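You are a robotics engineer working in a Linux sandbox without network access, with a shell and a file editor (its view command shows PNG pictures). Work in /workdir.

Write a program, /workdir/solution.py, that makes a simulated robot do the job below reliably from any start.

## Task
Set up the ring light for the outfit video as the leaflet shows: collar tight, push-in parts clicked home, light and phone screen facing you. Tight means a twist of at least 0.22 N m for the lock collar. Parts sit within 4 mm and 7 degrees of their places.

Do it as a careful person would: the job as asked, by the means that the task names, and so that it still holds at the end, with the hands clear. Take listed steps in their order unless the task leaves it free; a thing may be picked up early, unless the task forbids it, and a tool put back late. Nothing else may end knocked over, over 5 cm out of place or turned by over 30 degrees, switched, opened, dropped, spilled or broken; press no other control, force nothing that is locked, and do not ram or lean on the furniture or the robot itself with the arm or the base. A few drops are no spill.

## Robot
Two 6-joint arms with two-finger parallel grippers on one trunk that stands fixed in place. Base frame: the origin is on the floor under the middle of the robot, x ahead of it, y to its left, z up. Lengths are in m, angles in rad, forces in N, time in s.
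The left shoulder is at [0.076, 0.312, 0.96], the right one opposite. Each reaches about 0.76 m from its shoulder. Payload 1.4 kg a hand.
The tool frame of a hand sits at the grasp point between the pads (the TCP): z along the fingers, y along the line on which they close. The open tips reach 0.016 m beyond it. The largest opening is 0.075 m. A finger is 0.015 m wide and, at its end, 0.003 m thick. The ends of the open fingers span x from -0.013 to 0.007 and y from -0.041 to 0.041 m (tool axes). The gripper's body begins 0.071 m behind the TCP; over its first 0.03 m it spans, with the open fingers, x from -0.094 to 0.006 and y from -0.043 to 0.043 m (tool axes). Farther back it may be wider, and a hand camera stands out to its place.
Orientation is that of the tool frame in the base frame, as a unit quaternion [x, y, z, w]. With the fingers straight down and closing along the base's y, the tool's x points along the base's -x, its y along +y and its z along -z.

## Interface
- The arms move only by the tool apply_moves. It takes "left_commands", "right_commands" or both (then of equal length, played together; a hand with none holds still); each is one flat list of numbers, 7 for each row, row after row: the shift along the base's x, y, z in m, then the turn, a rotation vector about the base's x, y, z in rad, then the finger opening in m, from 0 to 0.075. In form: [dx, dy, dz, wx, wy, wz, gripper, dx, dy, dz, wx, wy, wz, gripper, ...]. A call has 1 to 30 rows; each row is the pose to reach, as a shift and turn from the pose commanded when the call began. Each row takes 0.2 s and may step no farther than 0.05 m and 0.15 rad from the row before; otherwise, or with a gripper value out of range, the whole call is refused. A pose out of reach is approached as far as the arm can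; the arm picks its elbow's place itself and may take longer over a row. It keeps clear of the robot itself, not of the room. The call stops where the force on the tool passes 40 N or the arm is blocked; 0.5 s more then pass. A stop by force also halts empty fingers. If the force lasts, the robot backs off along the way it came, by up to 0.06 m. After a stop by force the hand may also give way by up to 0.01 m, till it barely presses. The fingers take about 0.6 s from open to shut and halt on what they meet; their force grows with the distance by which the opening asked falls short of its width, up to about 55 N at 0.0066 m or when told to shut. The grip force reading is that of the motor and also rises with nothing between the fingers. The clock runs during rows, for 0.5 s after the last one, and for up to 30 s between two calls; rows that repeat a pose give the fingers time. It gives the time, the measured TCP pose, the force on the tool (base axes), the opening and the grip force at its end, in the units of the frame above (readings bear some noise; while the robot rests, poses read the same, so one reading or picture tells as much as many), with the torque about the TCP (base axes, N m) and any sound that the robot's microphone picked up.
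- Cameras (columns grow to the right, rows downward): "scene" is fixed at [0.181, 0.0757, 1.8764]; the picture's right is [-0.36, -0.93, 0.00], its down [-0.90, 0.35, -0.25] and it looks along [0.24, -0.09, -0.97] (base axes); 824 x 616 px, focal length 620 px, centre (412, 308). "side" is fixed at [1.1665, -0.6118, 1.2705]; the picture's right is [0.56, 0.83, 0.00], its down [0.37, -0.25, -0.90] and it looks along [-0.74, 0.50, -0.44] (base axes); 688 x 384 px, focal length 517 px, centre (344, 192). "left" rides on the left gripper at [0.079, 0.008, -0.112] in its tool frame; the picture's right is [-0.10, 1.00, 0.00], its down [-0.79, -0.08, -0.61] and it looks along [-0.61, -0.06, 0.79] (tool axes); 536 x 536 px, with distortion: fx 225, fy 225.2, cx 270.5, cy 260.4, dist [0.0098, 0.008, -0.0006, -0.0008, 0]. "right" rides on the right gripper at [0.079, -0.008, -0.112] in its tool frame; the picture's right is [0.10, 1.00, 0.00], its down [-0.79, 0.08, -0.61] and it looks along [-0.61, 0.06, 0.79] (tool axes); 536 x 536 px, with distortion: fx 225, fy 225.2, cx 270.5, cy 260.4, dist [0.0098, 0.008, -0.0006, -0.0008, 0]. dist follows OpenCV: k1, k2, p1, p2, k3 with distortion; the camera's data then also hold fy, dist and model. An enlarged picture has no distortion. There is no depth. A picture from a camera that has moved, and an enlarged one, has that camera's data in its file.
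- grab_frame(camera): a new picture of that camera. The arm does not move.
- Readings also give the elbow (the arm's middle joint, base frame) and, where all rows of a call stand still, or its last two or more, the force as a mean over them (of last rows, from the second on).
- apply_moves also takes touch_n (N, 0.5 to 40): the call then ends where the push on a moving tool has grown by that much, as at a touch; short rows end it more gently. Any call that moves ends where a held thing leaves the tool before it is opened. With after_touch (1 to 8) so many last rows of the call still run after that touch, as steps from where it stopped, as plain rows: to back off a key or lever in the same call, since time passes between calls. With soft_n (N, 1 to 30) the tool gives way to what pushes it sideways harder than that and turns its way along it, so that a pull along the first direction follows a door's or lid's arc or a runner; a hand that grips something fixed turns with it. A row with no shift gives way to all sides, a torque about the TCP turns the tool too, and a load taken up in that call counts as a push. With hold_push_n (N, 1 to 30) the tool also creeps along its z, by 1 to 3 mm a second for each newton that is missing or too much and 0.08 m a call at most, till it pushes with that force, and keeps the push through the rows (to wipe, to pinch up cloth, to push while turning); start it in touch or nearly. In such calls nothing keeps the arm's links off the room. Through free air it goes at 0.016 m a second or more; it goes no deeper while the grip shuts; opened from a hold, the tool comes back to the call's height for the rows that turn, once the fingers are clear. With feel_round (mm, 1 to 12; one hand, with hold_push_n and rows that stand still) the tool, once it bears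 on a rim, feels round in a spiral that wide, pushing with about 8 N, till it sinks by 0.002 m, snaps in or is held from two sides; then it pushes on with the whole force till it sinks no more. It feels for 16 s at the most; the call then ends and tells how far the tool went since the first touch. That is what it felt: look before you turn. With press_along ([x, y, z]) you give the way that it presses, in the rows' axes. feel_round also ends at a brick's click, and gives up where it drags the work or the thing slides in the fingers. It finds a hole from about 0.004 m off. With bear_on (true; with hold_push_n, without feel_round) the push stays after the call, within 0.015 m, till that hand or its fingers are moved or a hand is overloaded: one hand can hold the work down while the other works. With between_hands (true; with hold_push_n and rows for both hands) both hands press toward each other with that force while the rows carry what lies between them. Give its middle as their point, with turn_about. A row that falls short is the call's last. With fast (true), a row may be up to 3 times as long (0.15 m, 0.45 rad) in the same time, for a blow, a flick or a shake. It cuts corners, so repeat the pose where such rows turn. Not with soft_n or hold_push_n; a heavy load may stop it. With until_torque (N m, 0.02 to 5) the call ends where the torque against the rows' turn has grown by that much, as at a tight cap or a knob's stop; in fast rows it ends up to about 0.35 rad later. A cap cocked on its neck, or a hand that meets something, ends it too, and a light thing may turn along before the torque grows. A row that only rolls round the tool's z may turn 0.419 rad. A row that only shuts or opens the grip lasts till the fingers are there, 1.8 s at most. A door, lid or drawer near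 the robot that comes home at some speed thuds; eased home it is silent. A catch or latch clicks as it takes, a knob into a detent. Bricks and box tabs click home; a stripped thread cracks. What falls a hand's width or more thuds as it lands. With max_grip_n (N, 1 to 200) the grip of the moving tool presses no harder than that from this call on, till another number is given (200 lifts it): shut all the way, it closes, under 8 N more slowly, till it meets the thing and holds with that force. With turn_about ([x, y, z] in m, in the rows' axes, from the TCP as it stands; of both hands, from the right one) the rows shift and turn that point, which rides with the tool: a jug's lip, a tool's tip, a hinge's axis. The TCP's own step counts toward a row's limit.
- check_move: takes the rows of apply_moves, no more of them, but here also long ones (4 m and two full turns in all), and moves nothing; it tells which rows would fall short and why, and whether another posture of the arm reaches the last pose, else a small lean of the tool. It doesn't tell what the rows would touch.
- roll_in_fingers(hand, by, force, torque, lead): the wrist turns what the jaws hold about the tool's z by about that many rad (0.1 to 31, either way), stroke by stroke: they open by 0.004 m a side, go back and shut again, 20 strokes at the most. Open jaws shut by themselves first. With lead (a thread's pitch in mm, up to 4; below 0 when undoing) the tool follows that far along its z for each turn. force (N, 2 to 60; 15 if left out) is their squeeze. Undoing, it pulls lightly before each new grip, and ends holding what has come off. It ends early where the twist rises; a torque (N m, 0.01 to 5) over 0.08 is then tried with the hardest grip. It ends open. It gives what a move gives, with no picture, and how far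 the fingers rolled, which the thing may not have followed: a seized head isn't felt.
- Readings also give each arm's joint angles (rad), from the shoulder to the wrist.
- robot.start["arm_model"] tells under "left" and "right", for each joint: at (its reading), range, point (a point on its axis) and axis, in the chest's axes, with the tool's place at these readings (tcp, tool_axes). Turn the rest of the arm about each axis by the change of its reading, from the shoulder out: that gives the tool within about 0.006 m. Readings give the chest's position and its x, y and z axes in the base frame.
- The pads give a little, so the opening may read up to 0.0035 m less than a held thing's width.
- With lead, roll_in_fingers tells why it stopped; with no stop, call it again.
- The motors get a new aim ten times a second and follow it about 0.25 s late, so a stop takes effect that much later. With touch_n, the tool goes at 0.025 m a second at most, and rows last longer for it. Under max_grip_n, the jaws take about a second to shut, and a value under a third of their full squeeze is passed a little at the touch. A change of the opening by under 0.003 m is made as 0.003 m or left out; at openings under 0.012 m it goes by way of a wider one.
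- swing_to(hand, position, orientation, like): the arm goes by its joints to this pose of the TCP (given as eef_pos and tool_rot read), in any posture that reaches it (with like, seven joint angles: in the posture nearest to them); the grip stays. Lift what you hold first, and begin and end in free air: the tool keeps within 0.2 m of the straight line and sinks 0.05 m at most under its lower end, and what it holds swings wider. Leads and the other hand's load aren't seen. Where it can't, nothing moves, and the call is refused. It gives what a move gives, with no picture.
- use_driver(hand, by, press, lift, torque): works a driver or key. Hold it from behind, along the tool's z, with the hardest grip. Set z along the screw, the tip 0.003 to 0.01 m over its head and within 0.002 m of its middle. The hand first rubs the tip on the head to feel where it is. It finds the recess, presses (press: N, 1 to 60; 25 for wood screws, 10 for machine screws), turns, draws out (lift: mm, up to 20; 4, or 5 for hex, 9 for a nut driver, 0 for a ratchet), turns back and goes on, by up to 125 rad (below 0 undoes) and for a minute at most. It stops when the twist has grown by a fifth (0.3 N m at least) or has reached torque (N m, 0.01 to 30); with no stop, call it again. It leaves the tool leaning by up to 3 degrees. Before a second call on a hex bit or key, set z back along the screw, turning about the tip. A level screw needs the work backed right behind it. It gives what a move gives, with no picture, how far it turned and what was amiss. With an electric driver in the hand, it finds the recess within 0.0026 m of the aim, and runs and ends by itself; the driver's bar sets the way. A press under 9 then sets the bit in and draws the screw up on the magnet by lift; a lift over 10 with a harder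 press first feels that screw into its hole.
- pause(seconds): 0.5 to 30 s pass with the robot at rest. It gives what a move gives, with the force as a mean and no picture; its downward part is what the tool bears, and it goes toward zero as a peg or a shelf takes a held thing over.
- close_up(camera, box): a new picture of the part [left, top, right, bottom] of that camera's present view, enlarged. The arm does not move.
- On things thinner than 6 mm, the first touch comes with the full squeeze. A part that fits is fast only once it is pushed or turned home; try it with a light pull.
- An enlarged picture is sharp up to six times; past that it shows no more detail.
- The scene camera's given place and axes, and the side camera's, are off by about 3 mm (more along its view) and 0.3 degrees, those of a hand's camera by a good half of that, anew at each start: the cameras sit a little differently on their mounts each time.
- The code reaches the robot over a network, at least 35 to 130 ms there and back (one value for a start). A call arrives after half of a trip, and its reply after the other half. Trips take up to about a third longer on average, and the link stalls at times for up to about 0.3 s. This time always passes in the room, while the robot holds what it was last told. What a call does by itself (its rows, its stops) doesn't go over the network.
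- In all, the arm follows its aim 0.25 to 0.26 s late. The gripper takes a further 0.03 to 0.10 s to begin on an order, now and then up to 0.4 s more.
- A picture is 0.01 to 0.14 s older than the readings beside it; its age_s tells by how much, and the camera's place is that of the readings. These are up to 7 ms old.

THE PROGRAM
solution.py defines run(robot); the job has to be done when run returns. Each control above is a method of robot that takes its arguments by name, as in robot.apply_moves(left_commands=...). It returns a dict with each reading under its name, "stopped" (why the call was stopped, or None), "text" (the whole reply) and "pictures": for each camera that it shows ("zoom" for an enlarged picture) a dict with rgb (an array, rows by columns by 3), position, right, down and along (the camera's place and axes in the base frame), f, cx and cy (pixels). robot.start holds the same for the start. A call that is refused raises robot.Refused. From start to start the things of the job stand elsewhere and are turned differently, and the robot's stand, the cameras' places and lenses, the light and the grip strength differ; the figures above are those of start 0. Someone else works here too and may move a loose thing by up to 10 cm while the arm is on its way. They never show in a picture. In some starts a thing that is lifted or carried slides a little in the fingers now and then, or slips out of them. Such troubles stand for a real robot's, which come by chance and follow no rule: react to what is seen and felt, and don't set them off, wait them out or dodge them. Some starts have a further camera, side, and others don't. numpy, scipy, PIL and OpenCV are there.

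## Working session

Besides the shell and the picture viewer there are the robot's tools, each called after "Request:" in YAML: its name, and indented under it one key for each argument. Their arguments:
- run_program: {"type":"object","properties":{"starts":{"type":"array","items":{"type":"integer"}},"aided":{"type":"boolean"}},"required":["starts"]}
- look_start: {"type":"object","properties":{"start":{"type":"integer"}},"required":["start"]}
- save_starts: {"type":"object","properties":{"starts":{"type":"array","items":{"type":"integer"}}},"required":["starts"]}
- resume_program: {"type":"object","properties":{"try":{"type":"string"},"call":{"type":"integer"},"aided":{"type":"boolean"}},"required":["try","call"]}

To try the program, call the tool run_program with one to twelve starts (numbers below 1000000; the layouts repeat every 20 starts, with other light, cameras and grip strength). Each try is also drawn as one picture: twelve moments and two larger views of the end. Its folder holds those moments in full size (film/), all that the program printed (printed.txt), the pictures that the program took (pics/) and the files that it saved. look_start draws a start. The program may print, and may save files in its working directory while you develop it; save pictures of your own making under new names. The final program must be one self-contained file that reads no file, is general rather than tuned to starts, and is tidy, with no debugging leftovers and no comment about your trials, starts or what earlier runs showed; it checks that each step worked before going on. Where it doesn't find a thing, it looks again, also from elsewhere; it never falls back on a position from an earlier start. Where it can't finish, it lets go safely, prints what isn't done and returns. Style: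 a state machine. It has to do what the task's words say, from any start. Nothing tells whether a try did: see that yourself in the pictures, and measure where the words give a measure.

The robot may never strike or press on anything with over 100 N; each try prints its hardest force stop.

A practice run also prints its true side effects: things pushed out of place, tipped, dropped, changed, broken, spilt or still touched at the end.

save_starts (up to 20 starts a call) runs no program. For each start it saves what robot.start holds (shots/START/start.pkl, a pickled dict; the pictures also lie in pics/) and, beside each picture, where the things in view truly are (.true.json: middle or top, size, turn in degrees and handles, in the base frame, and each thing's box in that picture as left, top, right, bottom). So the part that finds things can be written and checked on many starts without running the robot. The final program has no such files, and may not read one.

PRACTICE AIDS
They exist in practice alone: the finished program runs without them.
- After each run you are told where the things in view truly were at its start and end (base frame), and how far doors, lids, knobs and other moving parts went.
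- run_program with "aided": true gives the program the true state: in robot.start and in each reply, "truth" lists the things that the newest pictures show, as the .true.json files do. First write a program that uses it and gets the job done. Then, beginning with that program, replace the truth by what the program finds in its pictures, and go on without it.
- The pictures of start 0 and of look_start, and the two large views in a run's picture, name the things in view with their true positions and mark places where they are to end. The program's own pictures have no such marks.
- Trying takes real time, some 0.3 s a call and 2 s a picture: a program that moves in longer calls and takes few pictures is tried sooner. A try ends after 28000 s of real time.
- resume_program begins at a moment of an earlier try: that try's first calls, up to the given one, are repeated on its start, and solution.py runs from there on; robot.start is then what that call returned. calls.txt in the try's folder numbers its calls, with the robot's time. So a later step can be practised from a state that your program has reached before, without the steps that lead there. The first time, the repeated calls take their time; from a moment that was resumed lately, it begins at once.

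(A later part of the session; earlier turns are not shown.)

Request:
run_program:
  starts: [131,132,133,134,136,137,138,139,143,145,147,150]

```text
start 131: the program ran to its end; ended at 1337 s after 871 calls; force stops 0; side effects: none; picture: runs/051_start131/film.png
truly, at the start (base frame, m): light stand base middle [0.506, -0.062, 0.793], turned -18.0 degrees; shutter remote middle [0.438, -0.209, 0.755], turned 170.0 degrees; crossbar middle [0.322, 0.283, 0.733], turned 89.0 degrees; phone middle [0.485, 0.345, 0.8], turned -90.0 degrees; battery pack middle [0.686, -0.267, 0.739], turned 113.0 degrees; battery pack middle [0.513, -0.308, 0.742], turned -178.0 degrees; dimmer knob middle [0.653, -0.204, 0.738], turned -158.0 degrees; lock collar middle [0.549, -0.394, 0.737], turned -122.0 degrees; ring light middle [0.605, 0.3, 0.82], turned -90.0 degrees; phone cradle middle [0.486, 0.215, 0.768], turned -90.0 degrees; microphone middle [0.316, -0.258, 0.731], turned 111.0 degrees; microphone windshield middle [0.456, -0.52, 0.738], turned 66.0 degrees; beige felt board middle [0.505, 0.0, 0.731], turned -90.0 degrees
truly, at the end (base frame, m): light stand base middle [0.433, -0.046, 0.793], turned -89.0 degrees; shutter remote middle [0.399, -0.145, 0.771], turned -88.0 degrees; crossbar middle [0.478, -0.045, 0.817], turned -89.0 degrees; phone middle [0.475, 0.091, 0.905], turned -89.0 degrees; battery pack middle [0.397, -0.023, 0.759], turned 91.0 degrees; battery pack middle [0.395, 0.045, 0.759], turned -88.0 degrees; dimmer knob middle [0.398, -0.089, 0.755], turned -167.0 degrees; lock collar middle [0.478, -0.045, 0.824], turned -73.0 degrees; ring light middle [0.478, -0.045, 0.932], turned -89.0 degrees; phone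 cradle middle [0.476, 0.09, 0.855], turned -89.0 degrees; microphone middle [0.479, -0.18, 0.855], turned 169.0 degrees; microphone windshield middle [0.479, -0.18, 0.885], turned -115.0 degrees; floral shorts middle [0.459, 0.569, 0.754], its own corners (two of the hem, then the upper outer ends) [[0.449, 0.523, 0.721], [0.578, 0.532, 0.721], [0.578, 0.636, 0.725], [0.429, 0.662, 0.722]], the middle of its top edge [0.535, 0.589, 0.721], 18% lying open
Setback: the crossbar did not stay where it was put.
Setback: the crossbar is not where it was.
Setback: the left arm finds no clear way.
Setback: the left arm was stopped: stopped in row 5 (left hand): the held thing left the tool; the commanded pose is now the measured one.
Setback: the fingers missed the crossbar.
Setback: the left arm was stopped: something held it back.
Setback: the fingers missed the crossbar.
The stand is set up.

start 132: the program ran to its end; ended at 1167 s after 742 calls; force stops 0; side effects: none; picture: runs/051_start132/film.png
truly, at the start (base frame, m): light stand base middle [0.49, -0.114, 0.793], turned -1.0 degrees; shutter remote middle [0.674, -0.446, 0.755], turned -144.0 degrees; crossbar middle [0.392, 0.186, 0.75], turned -89.0 degrees; phone middle [0.493, 0.262, 0.8], turned -89.0 degrees; battery pack middle [0.528, -0.334, 0.742], turned 176.0 degrees; battery pack middle [0.423, -0.251, 0.742], turned -145.0 degrees; dimmer knob middle [0.521, -0.25, 0.738], turned 119.0 degrees; lock collar middle [0.563, -0.424, 0.737], turned -44.0 degrees; ring light middle [0.614, 0.219, 0.82], turned -89.0 degrees; phone cradle middle [0.495, 0.132, 0.768], turned -89.0 degrees; microphone middle [0.336, -0.422, 0.731], turned -175.0 degrees; microphone windshield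 middle [0.528, -0.552, 0.738], turned -166.0 degrees; floral shorts middle [0.459, 0.469, 0.754], its own corners (two of the hem, then the upper outer ends) [[0.449, 0.423, 0.721], [0.578, 0.432, 0.721], [0.578, 0.536, 0.725], [0.429, 0.562, 0.722]], the middle of its top edge [0.535, 0.489, 0.721], 18% lying open
truly, at the end (base frame, m): light stand base middle [0.445, -0.129, 0.793], turned -89.0 degrees; shutter remote middle [0.41, -0.228, 0.771], turned -89.0 degrees; crossbar middle [0.49, -0.129, 0.817], turned -88.0 degrees; phone middle [0.486, 0.006, 0.905], turned -88.0 degrees; battery pack middle [0.407, -0.038, 0.758], turned 91.0 degrees; battery pack middle [0.409, -0.106, 0.759], turned -89.0 degrees; dimmer knob middle [0.41, -0.172, 0.755], turned 112.0 degrees; lock collar middle [0.49, -0.128, 0.824], turned 24.0 degrees; ring light middle [0.49, -0.128, 0.932], turned -84.0 degrees; phone cradle middle [0.486, 0.006, 0.855], turned -89.0 degrees; microphone middle [0.494, -0.264, 0.855], turned -178.0 degrees; microphone windshield middle [0.494, -0.264, 0.885], turned 54.0 degrees; floral shorts middle [0.459, 0.469, 0.754], its own corners (two of the hem, then the upper outer ends) [[0.449, 0.423, 0.721], [0.578, 0.432, 0.721], [0.578, 0.536, 0.725], [0.429, 0.562, 0.722]], the middle of its top edge [0.535, 0.489, 0.721], 18% lying open
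The stand is set up.

start 133: the program ran to its end; ended at 1194 s after 1077 calls; force stops 0; side effects: none; picture: runs/051_start133/film.png
truly, at the start (base frame, m): light stand base middle [0.503, -0.053, 0.793], turned 10.0 degrees; shutter remote middle [0.438, -0.408, 0.755], turned 7.0 degrees; crossbar middle [0.327, 0.274, 0.75], turned -87.0 degrees; phone middle [0.426, 0.353, 0.8], turned -87.0 degrees; battery pack middle [0.504, -0.221, 0.742], turned 174.0 degrees; battery pack middle [0.35, -0.342, 0.742], turned -152.0 degrees; dimmer knob middle [0.571, -0.219, 0.738], turned 30.0 degrees; lock collar middle [0.314, -0.13, 0.737], turned 129.0 degrees; ring light middle [0.548, 0.314, 0.82], turned -87.0 degrees; phone cradle middle [0.432, 0.223, 0.768], turned -87.0 degrees; microphone middle [0.494, -0.331, 0.74], turned 57.0 degrees; microphone windshield middle [0.633, -0.313, 0.746], turned 83.0 degrees; beige felt board middle [0.461, 0.009, 0.731], turned -87.0 degrees
truly, at the end (base frame, m): light stand base middle [0.426, -0.026, 0.793], turned -85.0 degrees; shutter remote middle [0.399, -0.127, 0.771], turned -85.0 degrees; crossbar middle [0.326, 0.274, 0.75], turned -88.0 degrees; phone middle [0.426, 0.354, 0.8], turned -88.0 degrees; battery pack middle [0.382, 0.063, 0.759], turned -84.0 degrees; battery pack middle [0.388, -0.005, 0.759], turned -84.0 degrees; dimmer knob middle [0.384, -0.402, 0.738], turned 46.0 degrees; lock collar middle [0.312, -0.13, 0.737], turned 129.0 degrees; ring light middle [0.548, 0.314, 0.82], turned -88.0 degrees; phone cradle middle [0.431, 0.224, 0.768], turned -88.0 degrees; microphone middle [0.492, -0.33, 0.74], turned 57.0 degrees; microphone windshield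 middle [0.457, -0.23, 0.747], turned 93.0 degrees; floral shorts middle [0.409, 0.569, 0.754], its own corners (two of the hem, then the upper outer ends) [[0.399, 0.523, 0.721], [0.528, 0.532, 0.721], [0.528, 0.636, 0.725], [0.379, 0.662, 0.722]], the middle of its top edge [0.485, 0.589, 0.721], 18% lying open
Setback: the right arm was stopped: stopped in row 15 (right hand): the held thing left the tool; the commanded pose is now the measured one.
Setback: no camera finds the knob.
Setback: the knob is not where it was.
Setback: the knob is not where it was.
Setback: the knob is not where it was.
Setback: no grip reaches the knob.
Setback: no grip reaches the knob.
Setback: no grip reaches the knob.
Setback: no grip reaches the knob.
Stopped, as no grip reaches the knob. Not done: knob, crossbar, collar, cradle, microphone, windshield, ring light, phone

start 134: the program ran to its end; ended at 572 s after 437 calls; force stops 0; side effects: none; picture: runs/051_start134/film.png
truly, at the start (base frame, m): light stand base middle [0.515, -0.021, 0.793], turned -8.0 degrees; shutter remote middle [0.419, -0.207, 0.755], turned 54.0 degrees; crossbar middle [0.415, 0.296, 0.75], turned -83.0 degrees; phone middle [0.507, 0.393, 0.8], turned -92.0 degrees; battery pack middle [0.376, -0.298, 0.742], turned -49.0 degrees; battery pack middle [0.625, -0.151, 0.742], turned 90.0 degrees; dimmer knob middle [0.415, -0.368, 0.738], turned 65.0 degrees; lock collar middle [0.559, -0.341, 0.737], turned 6.0 degrees; ring light middle [0.625, 0.344, 0.82], turned -92.0 degrees; phone cradle middle [0.503, 0.263, 0.768], turned -92.0 degrees; microphone middle [0.563, -0.495, 0.731], turned 121.0 degrees; microphone windshield middle [0.538, -0.275, 0.747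], turned -124.0 degrees; beige felt board middle [0.515, 0.047, 0.731], turned -92.0 degrees
truly, at the end (base frame, m): light stand base middle [0.44, -0.03, 0.793], turned -93.0 degrees; shutter remote middle [0.399, -0.126, 0.771], turned -93.0 degrees; crossbar middle [0.434, 0.307, 0.747], turned 88.0 degrees; phone middle [0.505, 0.391, 0.8], turned -92.0 degrees; battery pack middle [0.405, -0.004, 0.759], turned 88.0 degrees; battery pack middle [0.409, 0.064, 0.759], turned 87.0 degrees; dimmer knob middle [0.402, -0.07, 0.755], turned 162.0 degrees; lock collar middle [0.553, -0.343, 0.737], turned 5.0 degrees; ring light middle [0.623, 0.341, 0.82], turned -92.0 degrees; phone cradle middle [0.5, 0.262, 0.768], turned -92.0 degrees; microphone middle [0.563, -0.495, 0.731], turned 121.0 degrees; microphone windshield middle [0.531, -0.28, 0.747], turned -107.0 degrees
Setback: the crossbar is not where it was.
Setback: the crossbar did not stay where it was put.
Setback: no grip reaches the crossbar.
Setback: no grip reaches the crossbar.
Setback: no grip reaches the crossbar.
Setback: no grip reaches the crossbar.
Setback: no grip reaches the crossbar.
Setback: no grip reaches the crossbar.
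Setback: no grip reaches the crossbar.
Stopped, as no grip reaches the crossbar. Not done: crossbar, collar, cradle, microphone, windshield, ring light, phone

start 136: the program ran to its end; ended at 1146 s after 724 calls; force stops 0; side effects: none; picture: runs/051_start136/film.png
truly, at the start (base frame, m): light stand base middle [0.504, 0.057, 0.793], turned -172.0 degrees; shutter remote middle [0.483, -0.265, 0.755], turned 17.0 degrees; crossbar middle [0.415, 0.438, 0.742], turned -3.0 degrees; phone middle [0.428, 0.353, 0.8], turned -88.0 degrees; battery pack middle [0.337, -0.159, 0.742], turned -4.0 degrees; battery pack middle [0.377, -0.387, 0.742], turned -10.0 degrees; dimmer knob middle [0.496, -0.173, 0.738], turned 27.0 degrees; lock collar middle [0.54, -0.404, 0.737], turned 169.0 degrees; ring light middle [0.55, 0.311, 0.82], turned -88.0 degrees; phone cradle middle [0.432, 0.223, 0.768], turned -88.0 degrees; microphone middle [0.342, -0.28, 0.74], turned 79.0 degrees; microphone windshield middle [0.489, -0.353, 0.747], turned -67.0 degrees; beige felt board middle [0.458, 0.008, 0.731], turned -88.0 degrees
truly, at the end (base frame, m): light stand base middle [0.376, -0.038, 0.793], turned -87.0 degrees; shutter remote middle [0.346, -0.138, 0.771], turned -87.0 degrees; crossbar middle [0.421, -0.035, 0.817], turned -86.0 degrees; phone middle [0.412, 0.101, 0.905], turned -86.0 degrees; battery pack middle [0.335, 0.052, 0.759], turned 93.0 degrees; battery pack middle [0.339, -0.016, 0.759], turned 94.0 degrees; dimmer knob middle [0.343, -0.082, 0.755], turned 89.0 degrees; lock collar middle [0.421, -0.036, 0.824], turned -108.0 degrees; ring light middle [0.422, -0.036, 0.932], turned -88.0 degrees; phone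 cradle middle [0.413, 0.1, 0.855], turned -86.0 degrees; microphone middle [0.429, -0.17, 0.855], turned 154.0 degrees; microphone windshield middle [0.429, -0.17, 0.885], turned 113.0 degrees; floral shorts middle [0.409, 0.619, 0.754], its own corners (two of the hem, then the upper outer ends) [[0.399, 0.573, 0.721], [0.528, 0.582, 0.721], [0.527, 0.686, 0.725], [0.379, 0.712, 0.722]], the middle of its top edge [0.485, 0.639, 0.721], 18% lying open
The stand is set up.

start 137: the program ran to its end; ended at 1134 s after 748 calls; force stops 0; side effects: none; picture: runs/051_start137/film.png
truly, at the start (base frame, m): light stand base middle [0.492, -0.043, 0.792], turned -178.0 degrees; shutter remote middle [0.672, -0.389, 0.755], turned -83.0 degrees; crossbar middle [0.433, 0.22, 0.75], turned -90.0 degrees; phone middle [0.535, 0.295, 0.8], turned -90.0 degrees; battery pack middle [0.577, -0.508, 0.738], turned -87.0 degrees; battery pack middle [0.448, -0.202, 0.742], turned 176.0 degrees; dimmer knob middle [0.366, -0.324, 0.729], turned 151.0 degrees; lock collar middle [0.725, -0.266, 0.735], turned -148.0 degrees; ring light middle [0.655, 0.25, 0.82], turned -90.0 degrees; phone cradle middle [0.536, 0.165, 0.768], turned -90.0 degrees; microphone middle [0.715, -0.33, 0.74], turned -16.0 degrees; microphone windshield middle [0.454, -0.42, 0.747], turned -50.0 degrees; beige felt board middle [0.555, -0.05, 0.731], turned -90.0 degrees; floral shorts middle [0.509, 0.519, 0.754], its own corners (two of the hem, then the upper outer ends) [[0.499, 0.473, 0.721], [0.628, 0.482, 0.721], [0.628, 0.586, 0.725], [0.479, 0.612, 0.722]], the middle of its top edge [0.585, 0.539, 0.721], 18% lying open
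truly, at the end (base frame, m): light stand base middle [0.487, -0.095, 0.793], turned -89.0 degrees; shutter remote middle [0.452, -0.193, 0.771], turned -89.0 degrees; crossbar middle [0.531, -0.094, 0.817], turned -90.0 degrees; phone middle [0.531, 0.291, 0.8], turned -90.0 degrees; battery pack middle [0.45, -0.071, 0.759], turned -89.0 degrees; battery pack middle [0.449, -0.003, 0.759], turned -90.0 degrees; dimmer knob middle [0.451, -0.137, 0.755], turned -129.0 degrees; lock collar middle [0.731, 0.023, 0.733], turned 129.0 degrees; ring light middle [0.651, 0.246, 0.82], turned -90.0 degrees; phone cradle middle [0.531, 0.161, 0.768], turned -90.0 degrees; microphone middle [0.485, -0.326, 0.74], turned 90.0 degrees; microphone windshield middle [0.452, -0.423, 0.747], turned -50.0 degrees; floral shorts middle [0.509, 0.519, 0.754], its own corners (two of the hem, then the upper outer ends) [[0.499, 0.473, 0.721], [0.628, 0.482, 0.721], [0.628, 0.586, 0.725], [0.479, 0.612, 0.722]], the middle of its top edge [0.585, 0.539, 0.721], 18% lying open
Setback: the collar is not on its thread.
Setback: the collar is not in its seat.
Setback: the collar is not on its thread.
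Setback: the collar is not in its seat.
Setback: no grip reaches the collar.
Setback: no grip reaches the collar.
Setback: no grip reaches the collar.
Setback: no grip reaches the collar.
Setback: no grip reaches the collar.
Stopped, as no grip reaches the collar. Not done: collar, cradle, microphone, windshield, ring light, phone

start 138: the program ran to its end; ended at 1234 s after 774 calls; force stops 0; side effects: none; picture: runs/051_start138/film.png
truly, at the start (base frame, m): light stand base middle [0.535, -0.096, 0.793], turned -89.0 degrees; shutter remote middle [0.762, -0.326, 0.746], turned -93.0 degrees; crossbar middle [0.419, 0.015, 0.742], turned -87.0 degrees; phone middle [0.47, 0.248, 0.8], turned -89.0 degrees; battery pack middle [0.592, -0.476, 0.742], turned 52.0 degrees; battery pack middle [0.474, -0.413, 0.742], turned 163.0 degrees; dimmer knob middle [0.315, -0.32, 0.733], turned 93.0 degrees; lock collar middle [0.411, -0.502, 0.737], turned 112.0 degrees; ring light middle [0.591, 0.205, 0.82], turned -89.0 degrees; phone cradle middle [0.472, 0.118, 0.768], turned -89.0 degrees; microphone middle [0.533, -0.275, 0.74], turned -35.0 degrees; microphone windshield middle [0.449, -0.272, 0.747], turned 144.0 degrees; beige felt board middle [0.495, -0.096, 0.731], turned -89.0 degrees; floral shorts middle [0.459, 0.469, 0.754], its own corners (two of the hem, then the upper outer ends) [[0.449, 0.423, 0.721], [0.578, 0.432, 0.721], [0.578, 0.536, 0.725], [0.429, 0.562, 0.722]], the middle of its top edge [0.535, 0.489, 0.721], 18% lying open
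truly, at the end (base frame, m): light stand base middle [0.44, -0.131, 0.793], turned -89.0 degrees; shutter remote middle [0.406, -0.229, 0.771], turned -88.0 degrees; crossbar middle [0.485, -0.13, 0.817], turned -90.0 degrees; phone middle [0.484, 0.005, 0.905], turned -89.0 degrees; battery pack middle [0.404, -0.108, 0.759], turned 91.0 degrees; battery pack middle [0.402, -0.04, 0.759], turned 91.0 degrees; dimmer knob middle [0.405, -0.174, 0.755], turned -38.0 degrees; lock collar middle [0.485, -0.13, 0.824], turned 166.0 degrees; ring light middle [0.486, -0.13, 0.932], turned -87.0 degrees; phone cradle middle [0.485, 0.005, 0.855], turned -89.0 degrees; microphone middle [0.485, -0.265, 0.855], turned 86.0 degrees; microphone windshield middle [0.485, -0.265, 0.885], turned -111.0 degrees; floral shorts middle [0.459, 0.469, 0.754], its own corners (two of the hem, then the upper outer ends) [[0.449, 0.423, 0.721], [0.578, 0.432, 0.721], [0.578, 0.536, 0.725], [0.429, 0.562, 0.722]], the middle of its top edge [0.535, 0.489, 0.721], 18% lying open
The stand is set up.

start 139: the program ran to its end; ended at 1481 s after 948 calls; force stops 0; side effects: none; picture: runs/051_start139/film.png
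truly, at the start (base frame, m): light stand base middle [0.523, 0.012, 0.793], turned 7.0 degrees; shutter remote middle [0.506, -0.413, 0.755], turned -66.0 degrees; crossbar middle [0.318, 0.127, 0.733], turned 92.0 degrees; phone middle [0.485, 0.345, 0.8], turned -90.0 degrees; battery pack middle [0.657, -0.132, 0.742], turned -3.0 degrees; battery pack middle [0.594, -0.407, 0.742], turned 110.0 degrees; dimmer knob middle [0.355, -0.299, 0.738], turned -74.0 degrees; lock collar middle [0.51, -0.485, 0.728], turned 100.0 degrees; ring light middle [0.605, 0.3, 0.82], turned -90.0 degrees; phone cradle middle [0.486, 0.215, 0.768], turned -90.0 degrees; microphone middle [0.629, -0.291, 0.74], turned 96.0 degrees; microphone windshield middle [0.55, -0.175, 0.747], turned 173.0 degrees; beige felt board middle [0.505, 0.0, 0.731], turned -90.0 degrees; floral shorts middle [0.459, 0.569, 0.754], its own corners (two of the hem, then the upper outer ends) [[0.449, 0.523, 0.721], [0.578, 0.532, 0.721], [0.578, 0.636, 0.725], [0.429, 0.662, 0.722]], the middle of its top edge [0.535, 0.589, 0.721], 18% lying open
truly, at the end (base frame, m): light stand base middle [0.444, -0.126, 0.793], turned -89.0 degrees; shutter remote middle [0.409, -0.225, 0.771], turned -90.0 degrees; crossbar middle [0.488, -0.125, 0.817], turned -90.0 degrees; phone middle [0.487, 0.011, 0.905], turned -89.0 degrees; battery pack middle [0.407, -0.102, 0.758], turned 91.0 degrees; battery pack middle [0.406, -0.034, 0.758], turned -89.0 degrees; dimmer knob middle [0.408, -0.168, 0.755], turned -56.0 degrees; lock collar middle [0.489, -0.125, 0.824], turned 144.0 degrees; ring light middle [0.489, -0.125, 0.932], turned -89.0 degrees; phone cradle middle [0.487, 0.01, 0.855], turned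 -89.0 degrees; microphone middle [0.489, -0.26, 0.855], turned 177.0 degrees; microphone windshield middle [0.489, -0.26, 0.885], turned 146.0 degrees; floral shorts middle [0.459, 0.569, 0.754], its own corners (two of the hem, then the upper outer ends) [[0.449, 0.523, 0.721], [0.578, 0.532, 0.721], [0.578, 0.636, 0.725], [0.429, 0.662, 0.722]], the middle of its top edge [0.535, 0.589, 0.721], 18% lying open
Setback: the ring light does not go in.
The stand is set up.

start 143: the program ran to its end; ended at 1282 s after 815 calls; force stops 0; side effects: none; picture: runs/051_start143/film.png
truly, at the start (base frame, m): light stand base middle [0.462, -0.145, 0.793], turned 170.0 degrees; shutter remote middle [0.53, -0.46, 0.755], turned -169.0 degrees; crossbar middle [0.372, 0.122, 0.749], turned 111.0 degrees; phone middle [0.471, 0.259, 0.8], turned -89.0 degrees; battery pack middle [0.331, -0.356, 0.74], turned -2.0 degrees; battery pack middle [0.472, -0.361, 0.742], turned 51.0 degrees; dimmer knob middle [0.644, -0.452, 0.738], turned -16.0 degrees; lock collar middle [0.361, -0.458, 0.737], turned -106.0 degrees; ring light middle [0.592, 0.217, 0.82], turned -89.0 degrees; phone cradle middle [0.474, 0.129, 0.768], turned -89.0 degrees; microphone middle [0.416, -0.522, 0.74], turned 154.0 degrees; microphone windshield middle [0.637, -0.308, 0.747], turned 170.0 degrees; beige felt board middle [0.498, -0.085, 0.731], turned -89.0 degrees; floral shorts middle [0.459, 0.469, 0.754], its own corners (two of the hem, then the upper outer ends) [[0.449, 0.423, 0.721], [0.578, 0.432, 0.721], [0.578, 0.536, 0.725], [0.429, 0.562, 0.722]], the middle of its top edge [0.535, 0.489, 0.721], 18% lying open
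truly, at the end (base frame, m): light stand base middle [0.423, -0.094, 0.793], turned -90.0 degrees; shutter remote middle [0.386, -0.193, 0.771], turned -91.0 degrees; crossbar middle [0.467, -0.094, 0.817], turned -90.0 degrees; phone middle [0.467, 0.041, 0.905], turned -89.0 degrees; battery pack middle [0.387, -0.07, 0.759], turned 90.0 degrees; battery pack middle [0.387, -0.002, 0.758], turned 90.0 degrees; dimmer knob middle [0.386, -0.136, 0.755], turned -14.0 degrees; lock collar middle [0.468, -0.094, 0.824], turned -41.0 degrees; ring light middle [0.468, -0.094, 0.932], turned -92.0 degrees; phone cradle middle [0.468, 0.041, 0.855], turned -89.0 degrees; microphone middle [0.468, -0.229, 0.855], turned -158.0 degrees; microphone windshield middle [0.468, -0.229, 0.885], turned -117.0 degrees; floral shorts middle [0.459, 0.469, 0.754], its own corners (two of the hem, then the upper outer ends) [[0.449, 0.423, 0.721], [0.578, 0.432, 0.721], [0.578, 0.536, 0.725], [0.429, 0.562, 0.722]], the middle of its top edge [0.535, 0.489, 0.721], 18% lying open
The stand is set up.

start 145: the program ran to its end; ended at 1397 s after 853 calls; force stops 0; side effects: none; picture: runs/051_start145/film.png
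truly, at the start (base frame, m): light stand base middle [0.585, -0.148, 0.793], turned -90.0 degrees; shutter remote middle [0.581, -0.307, 0.755], turned 82.0 degrees; crossbar middle [0.382, 0.054, 0.742], turned -91.0 degrees; phone middle [0.525, 0.197, 0.8], turned -90.0 degrees; battery pack middle [0.455, -0.293, 0.742], turned -123.0 degrees; battery pack middle [0.565, -0.528, 0.742], turned -173.0 degrees; dimmer knob middle [0.467, -0.505, 0.738], turned -50.0 degrees; lock collar middle [0.564, -0.391, 0.737], turned 167.0 degrees; ring light middle [0.645, 0.152, 0.82], turned -90.0 degrees; phone cradle middle [0.525, 0.067, 0.768], turned -90.0 degrees; microphone middle [0.516, -0.31, 0.74], turned -165.0 degrees; microphone windshield middle [0.634, -0.513, 0.747], turned 108.0 degrees; beige felt board middle [0.545, -0.148, 0.731], turned -90.0 degrees
truly, at the end (base frame, m): light stand base middle [0.507, -0.156, 0.793], turned -92.0 degrees; shutter remote middle [0.467, -0.252, 0.771], turned -92.0 degrees; crossbar middle [0.551, -0.157, 0.817], turned -92.0 degrees; phone middle [0.554, -0.022, 0.905], turned -92.0 degrees; battery pack middle [0.472, -0.131, 0.759], turned -93.0 degrees; battery pack middle [0.474, -0.062, 0.759], turned -92.0 degrees; dimmer knob middle [0.47, -0.196, 0.755], turned 140.0 degrees; lock collar middle [0.552, -0.157, 0.824], turned -146.0 degrees; ring light middle [0.552, -0.157, 0.932], turned -90.0 degrees; phone cradle middle [0.555, -0.022, 0.855], turned -92.0 degrees; microphone middle [0.547, -0.292, 0.855], turned -39.0 degrees; microphone windshield middle [0.547, -0.292, 0.885], turned 150.0 degrees
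Setback: the second battery is not where it was.
The stand is set up.

start 147: the program ran to its end; ended at 1461 s after 911 calls; force stops 1, the hardest at 40 N; side effects: none; picture: runs/051_start147/film.png
truly, at the start (base frame, m): light stand base middle [0.514, 0.008, 0.793], turned 25.0 degrees; shutter remote middle [0.742, -0.155, 0.747], turned -178.0 degrees; crossbar middle [0.38, 0.299, 0.744], turned -79.0 degrees; phone middle [0.525, 0.349, 0.8], turned -90.0 degrees; battery pack middle [0.471, -0.198, 0.742], turned -168.0 degrees; battery pack middle [0.472, -0.399, 0.742], turned 60.0 degrees; dimmer knob middle [0.388, -0.17, 0.738], turned -94.0 degrees; lock collar middle [0.598, -0.309, 0.737], turned 177.0 degrees; ring light middle [0.645, 0.305, 0.82], turned -90.0 degrees; phone cradle middle [0.526, 0.219, 0.768], turned -90.0 degrees; microphone middle [0.505, -0.452, 0.735], turned 12.0 degrees; microphone windshield middle [0.659, -0.264, 0.747], turned -97.0 degrees; beige felt board middle [0.546, 0.005, 0.731], turned -90.0 degrees
truly, at the end (base frame, m): light stand base middle [0.472, -0.012, 0.793], turned -88.0 degrees; shutter remote middle [0.44, -0.11, 0.771], turned -87.0 degrees; crossbar middle [0.517, -0.01, 0.817], turned -87.0 degrees; phone middle [0.507, 0.126, 0.905], turned -88.0 degrees; battery pack middle [0.433, 0.079, 0.759], turned -88.0 degrees; battery pack middle [0.436, 0.011, 0.759], turned 93.0 degrees; dimmer knob middle [0.438, -0.055, 0.755], turned -9.0 degrees; lock collar middle [0.517, -0.01, 0.824], turned -112.0 degrees; ring light middle [0.518, -0.01, 0.932], turned -86.0 degrees; phone cradle middle [0.511, 0.125, 0.855], turned -88.0 degrees; microphone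 middle [0.524, -0.145, 0.855], turned -133.0 degrees; microphone windshield middle [0.524, -0.145, 0.885], turned 107.0 degrees
The stand is set up.

start 150: the program ran to its end; ended at 939 s after 613 calls; force stops 0; side effects: none; picture: runs/051_start150/film.png
truly, at the start (base frame, m): light stand base middle [0.545, -0.05, 0.793], turned -90.0 degrees; shutter remote middle [0.57, -0.394, 0.755], turned 36.0 degrees; crossbar middle [0.414, 0.003, 0.746], turned 96.0 degrees; phone middle [0.485, 0.295, 0.8], turned -90.0 degrees; battery pack middle [0.321, -0.305, 0.738], turned 3.0 degrees; battery pack middle [0.654, -0.255, 0.742], turned 10.0 degrees; dimmer knob middle [0.386, -0.203, 0.738], turned 149.0 degrees; lock collar middle [0.46, -0.378, 0.737], turned 178.0 degrees; ring light middle [0.605, 0.25, 0.82], turned -90.0 degrees; phone cradle middle [0.486, 0.165, 0.768], turned -90.0 degrees; microphone middle [0.508, -0.473, 0.74], turned 151.0 degrees; microphone windshield middle [0.389, -0.258, 0.747], turned -69.0 degrees; beige felt board middle [0.505, -0.05, 0.731], turned -90.0 degrees; floral shorts middle [0.459, 0.519, 0.754], its own corners (two of the hem, then the upper outer ends) [[0.449, 0.473, 0.721], [0.578, 0.482, 0.721], [0.578, 0.586, 0.725], [0.429, 0.612, 0.722]], the middle of its top edge [0.535, 0.539, 0.721], 18% lying open
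truly, at the end (base frame, m): light stand base middle [0.435, -0.073, 0.793], turned -92.0 degrees; shutter remote middle [0.396, -0.169, 0.771], turned -92.0 degrees; crossbar middle [0.411, 0.239, 0.747], turned -90.0 degrees; phone middle [0.486, 0.293, 0.8], turned -90.0 degrees; battery pack middle [0.4, -0.047, 0.759], turned 89.0 degrees; battery pack middle [0.403, 0.02, 0.759], turned 88.0 degrees; dimmer knob middle [0.398, -0.113, 0.755], turned 82.0 degrees; lock collar middle [0.453, -0.38, 0.737], turned 178.0 degrees; ring light middle [0.599, 0.248, 0.82], turned -90.0 degrees; phone cradle middle [0.478, 0.163, 0.768], turned -87.0 degrees; microphone middle [0.501, -0.472, 0.74], turned 67.0 degrees; microphone windshield middle [0.385, -0.258, 0.747], turned 16.0 degrees; floral shorts middle [0.459, 0.519, 0.754], its own corners (two of the hem, then the upper outer ends) [[0.449, 0.473, 0.721], [0.578, 0.482, 0.721], [0.578, 0.586, 0.725], [0.429, 0.612, 0.722]], the middle of its top edge [0.535, 0.539, 0.721], 18% lying open
Setback: the right arm cannot reach there.
Setback: the crossbar is not where it was.
Setback: the crossbar is not where it was.
Setback: the crossbar is not where it was.
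Setback: the crossbar is not where it was.
Setback: the crossbar is not where it was.
Setback: the crossbar is not where it was.
Setback: the crossbar is not where it was.
Setback: the crossbar is not where it was.
Setback: the left arm finds no clear way.
Stopped, as the left arm finds no clear way. Not done: crossbar, collar, cradle, microphone, windshield, ring light, phone
```

```bash
cd /workdir; wc -l src/*.py; ls runs/051_start134 runs/051_start134/film; ls runs/051_start134/pics | wc -l; ls dev
```

```text
   172 src/a_math.py
   370 src/b_shapes.py
   345 src/c_world.py
   223 src/d_arm.py
   254 src/e_scene.py
   206 src/f_plan.py
   284 src/g_find.py
   341 src/h_work.py
   265 src/i_slide.py
    89 src/j_screw.py
   264 src/k_job.py
  2813 total
runs/051_start134:
calls.txt
film
film.png
pics
printed.txt
solution.py

runs/051_start134/film:
00_0s.png
01_30s.png
02_60s.png
03_93s.png
04_124s.png
05_162s.png
06_191s.png
07_239s.png
08_299s.png
09_377s.png
10_473s.png
11_572s.png
436
__pycache__
aid.py
armdata.pkl
build.py
det.py
e1.py
ed.py
fitmodel.py
geo.py
hl.sh
i_slide_fittings.txt
kin.py
l.sh
ld.py
m.py
models0.py
mont.py
off.py
over.py
probe.py
py
settle.npz
sol.py
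stop.txt
t1.py
t10.py
t11.py
t12.py
t13.py
t14.py
t15.py
t16.py
t17.py
t18.py
t19.py
t2.py
t20.py
t21.py
t22.py
t23.py
t24.py
t3.py
t4.py
t5.py
t6.py
t7.py
t8.py
t9.py
tones.pkl
top.py
worlds
x1.py
x10.py
x2.py
x3.py
x4.py
x5.py
x6.py
x7.py
x8.py
x9.py
```

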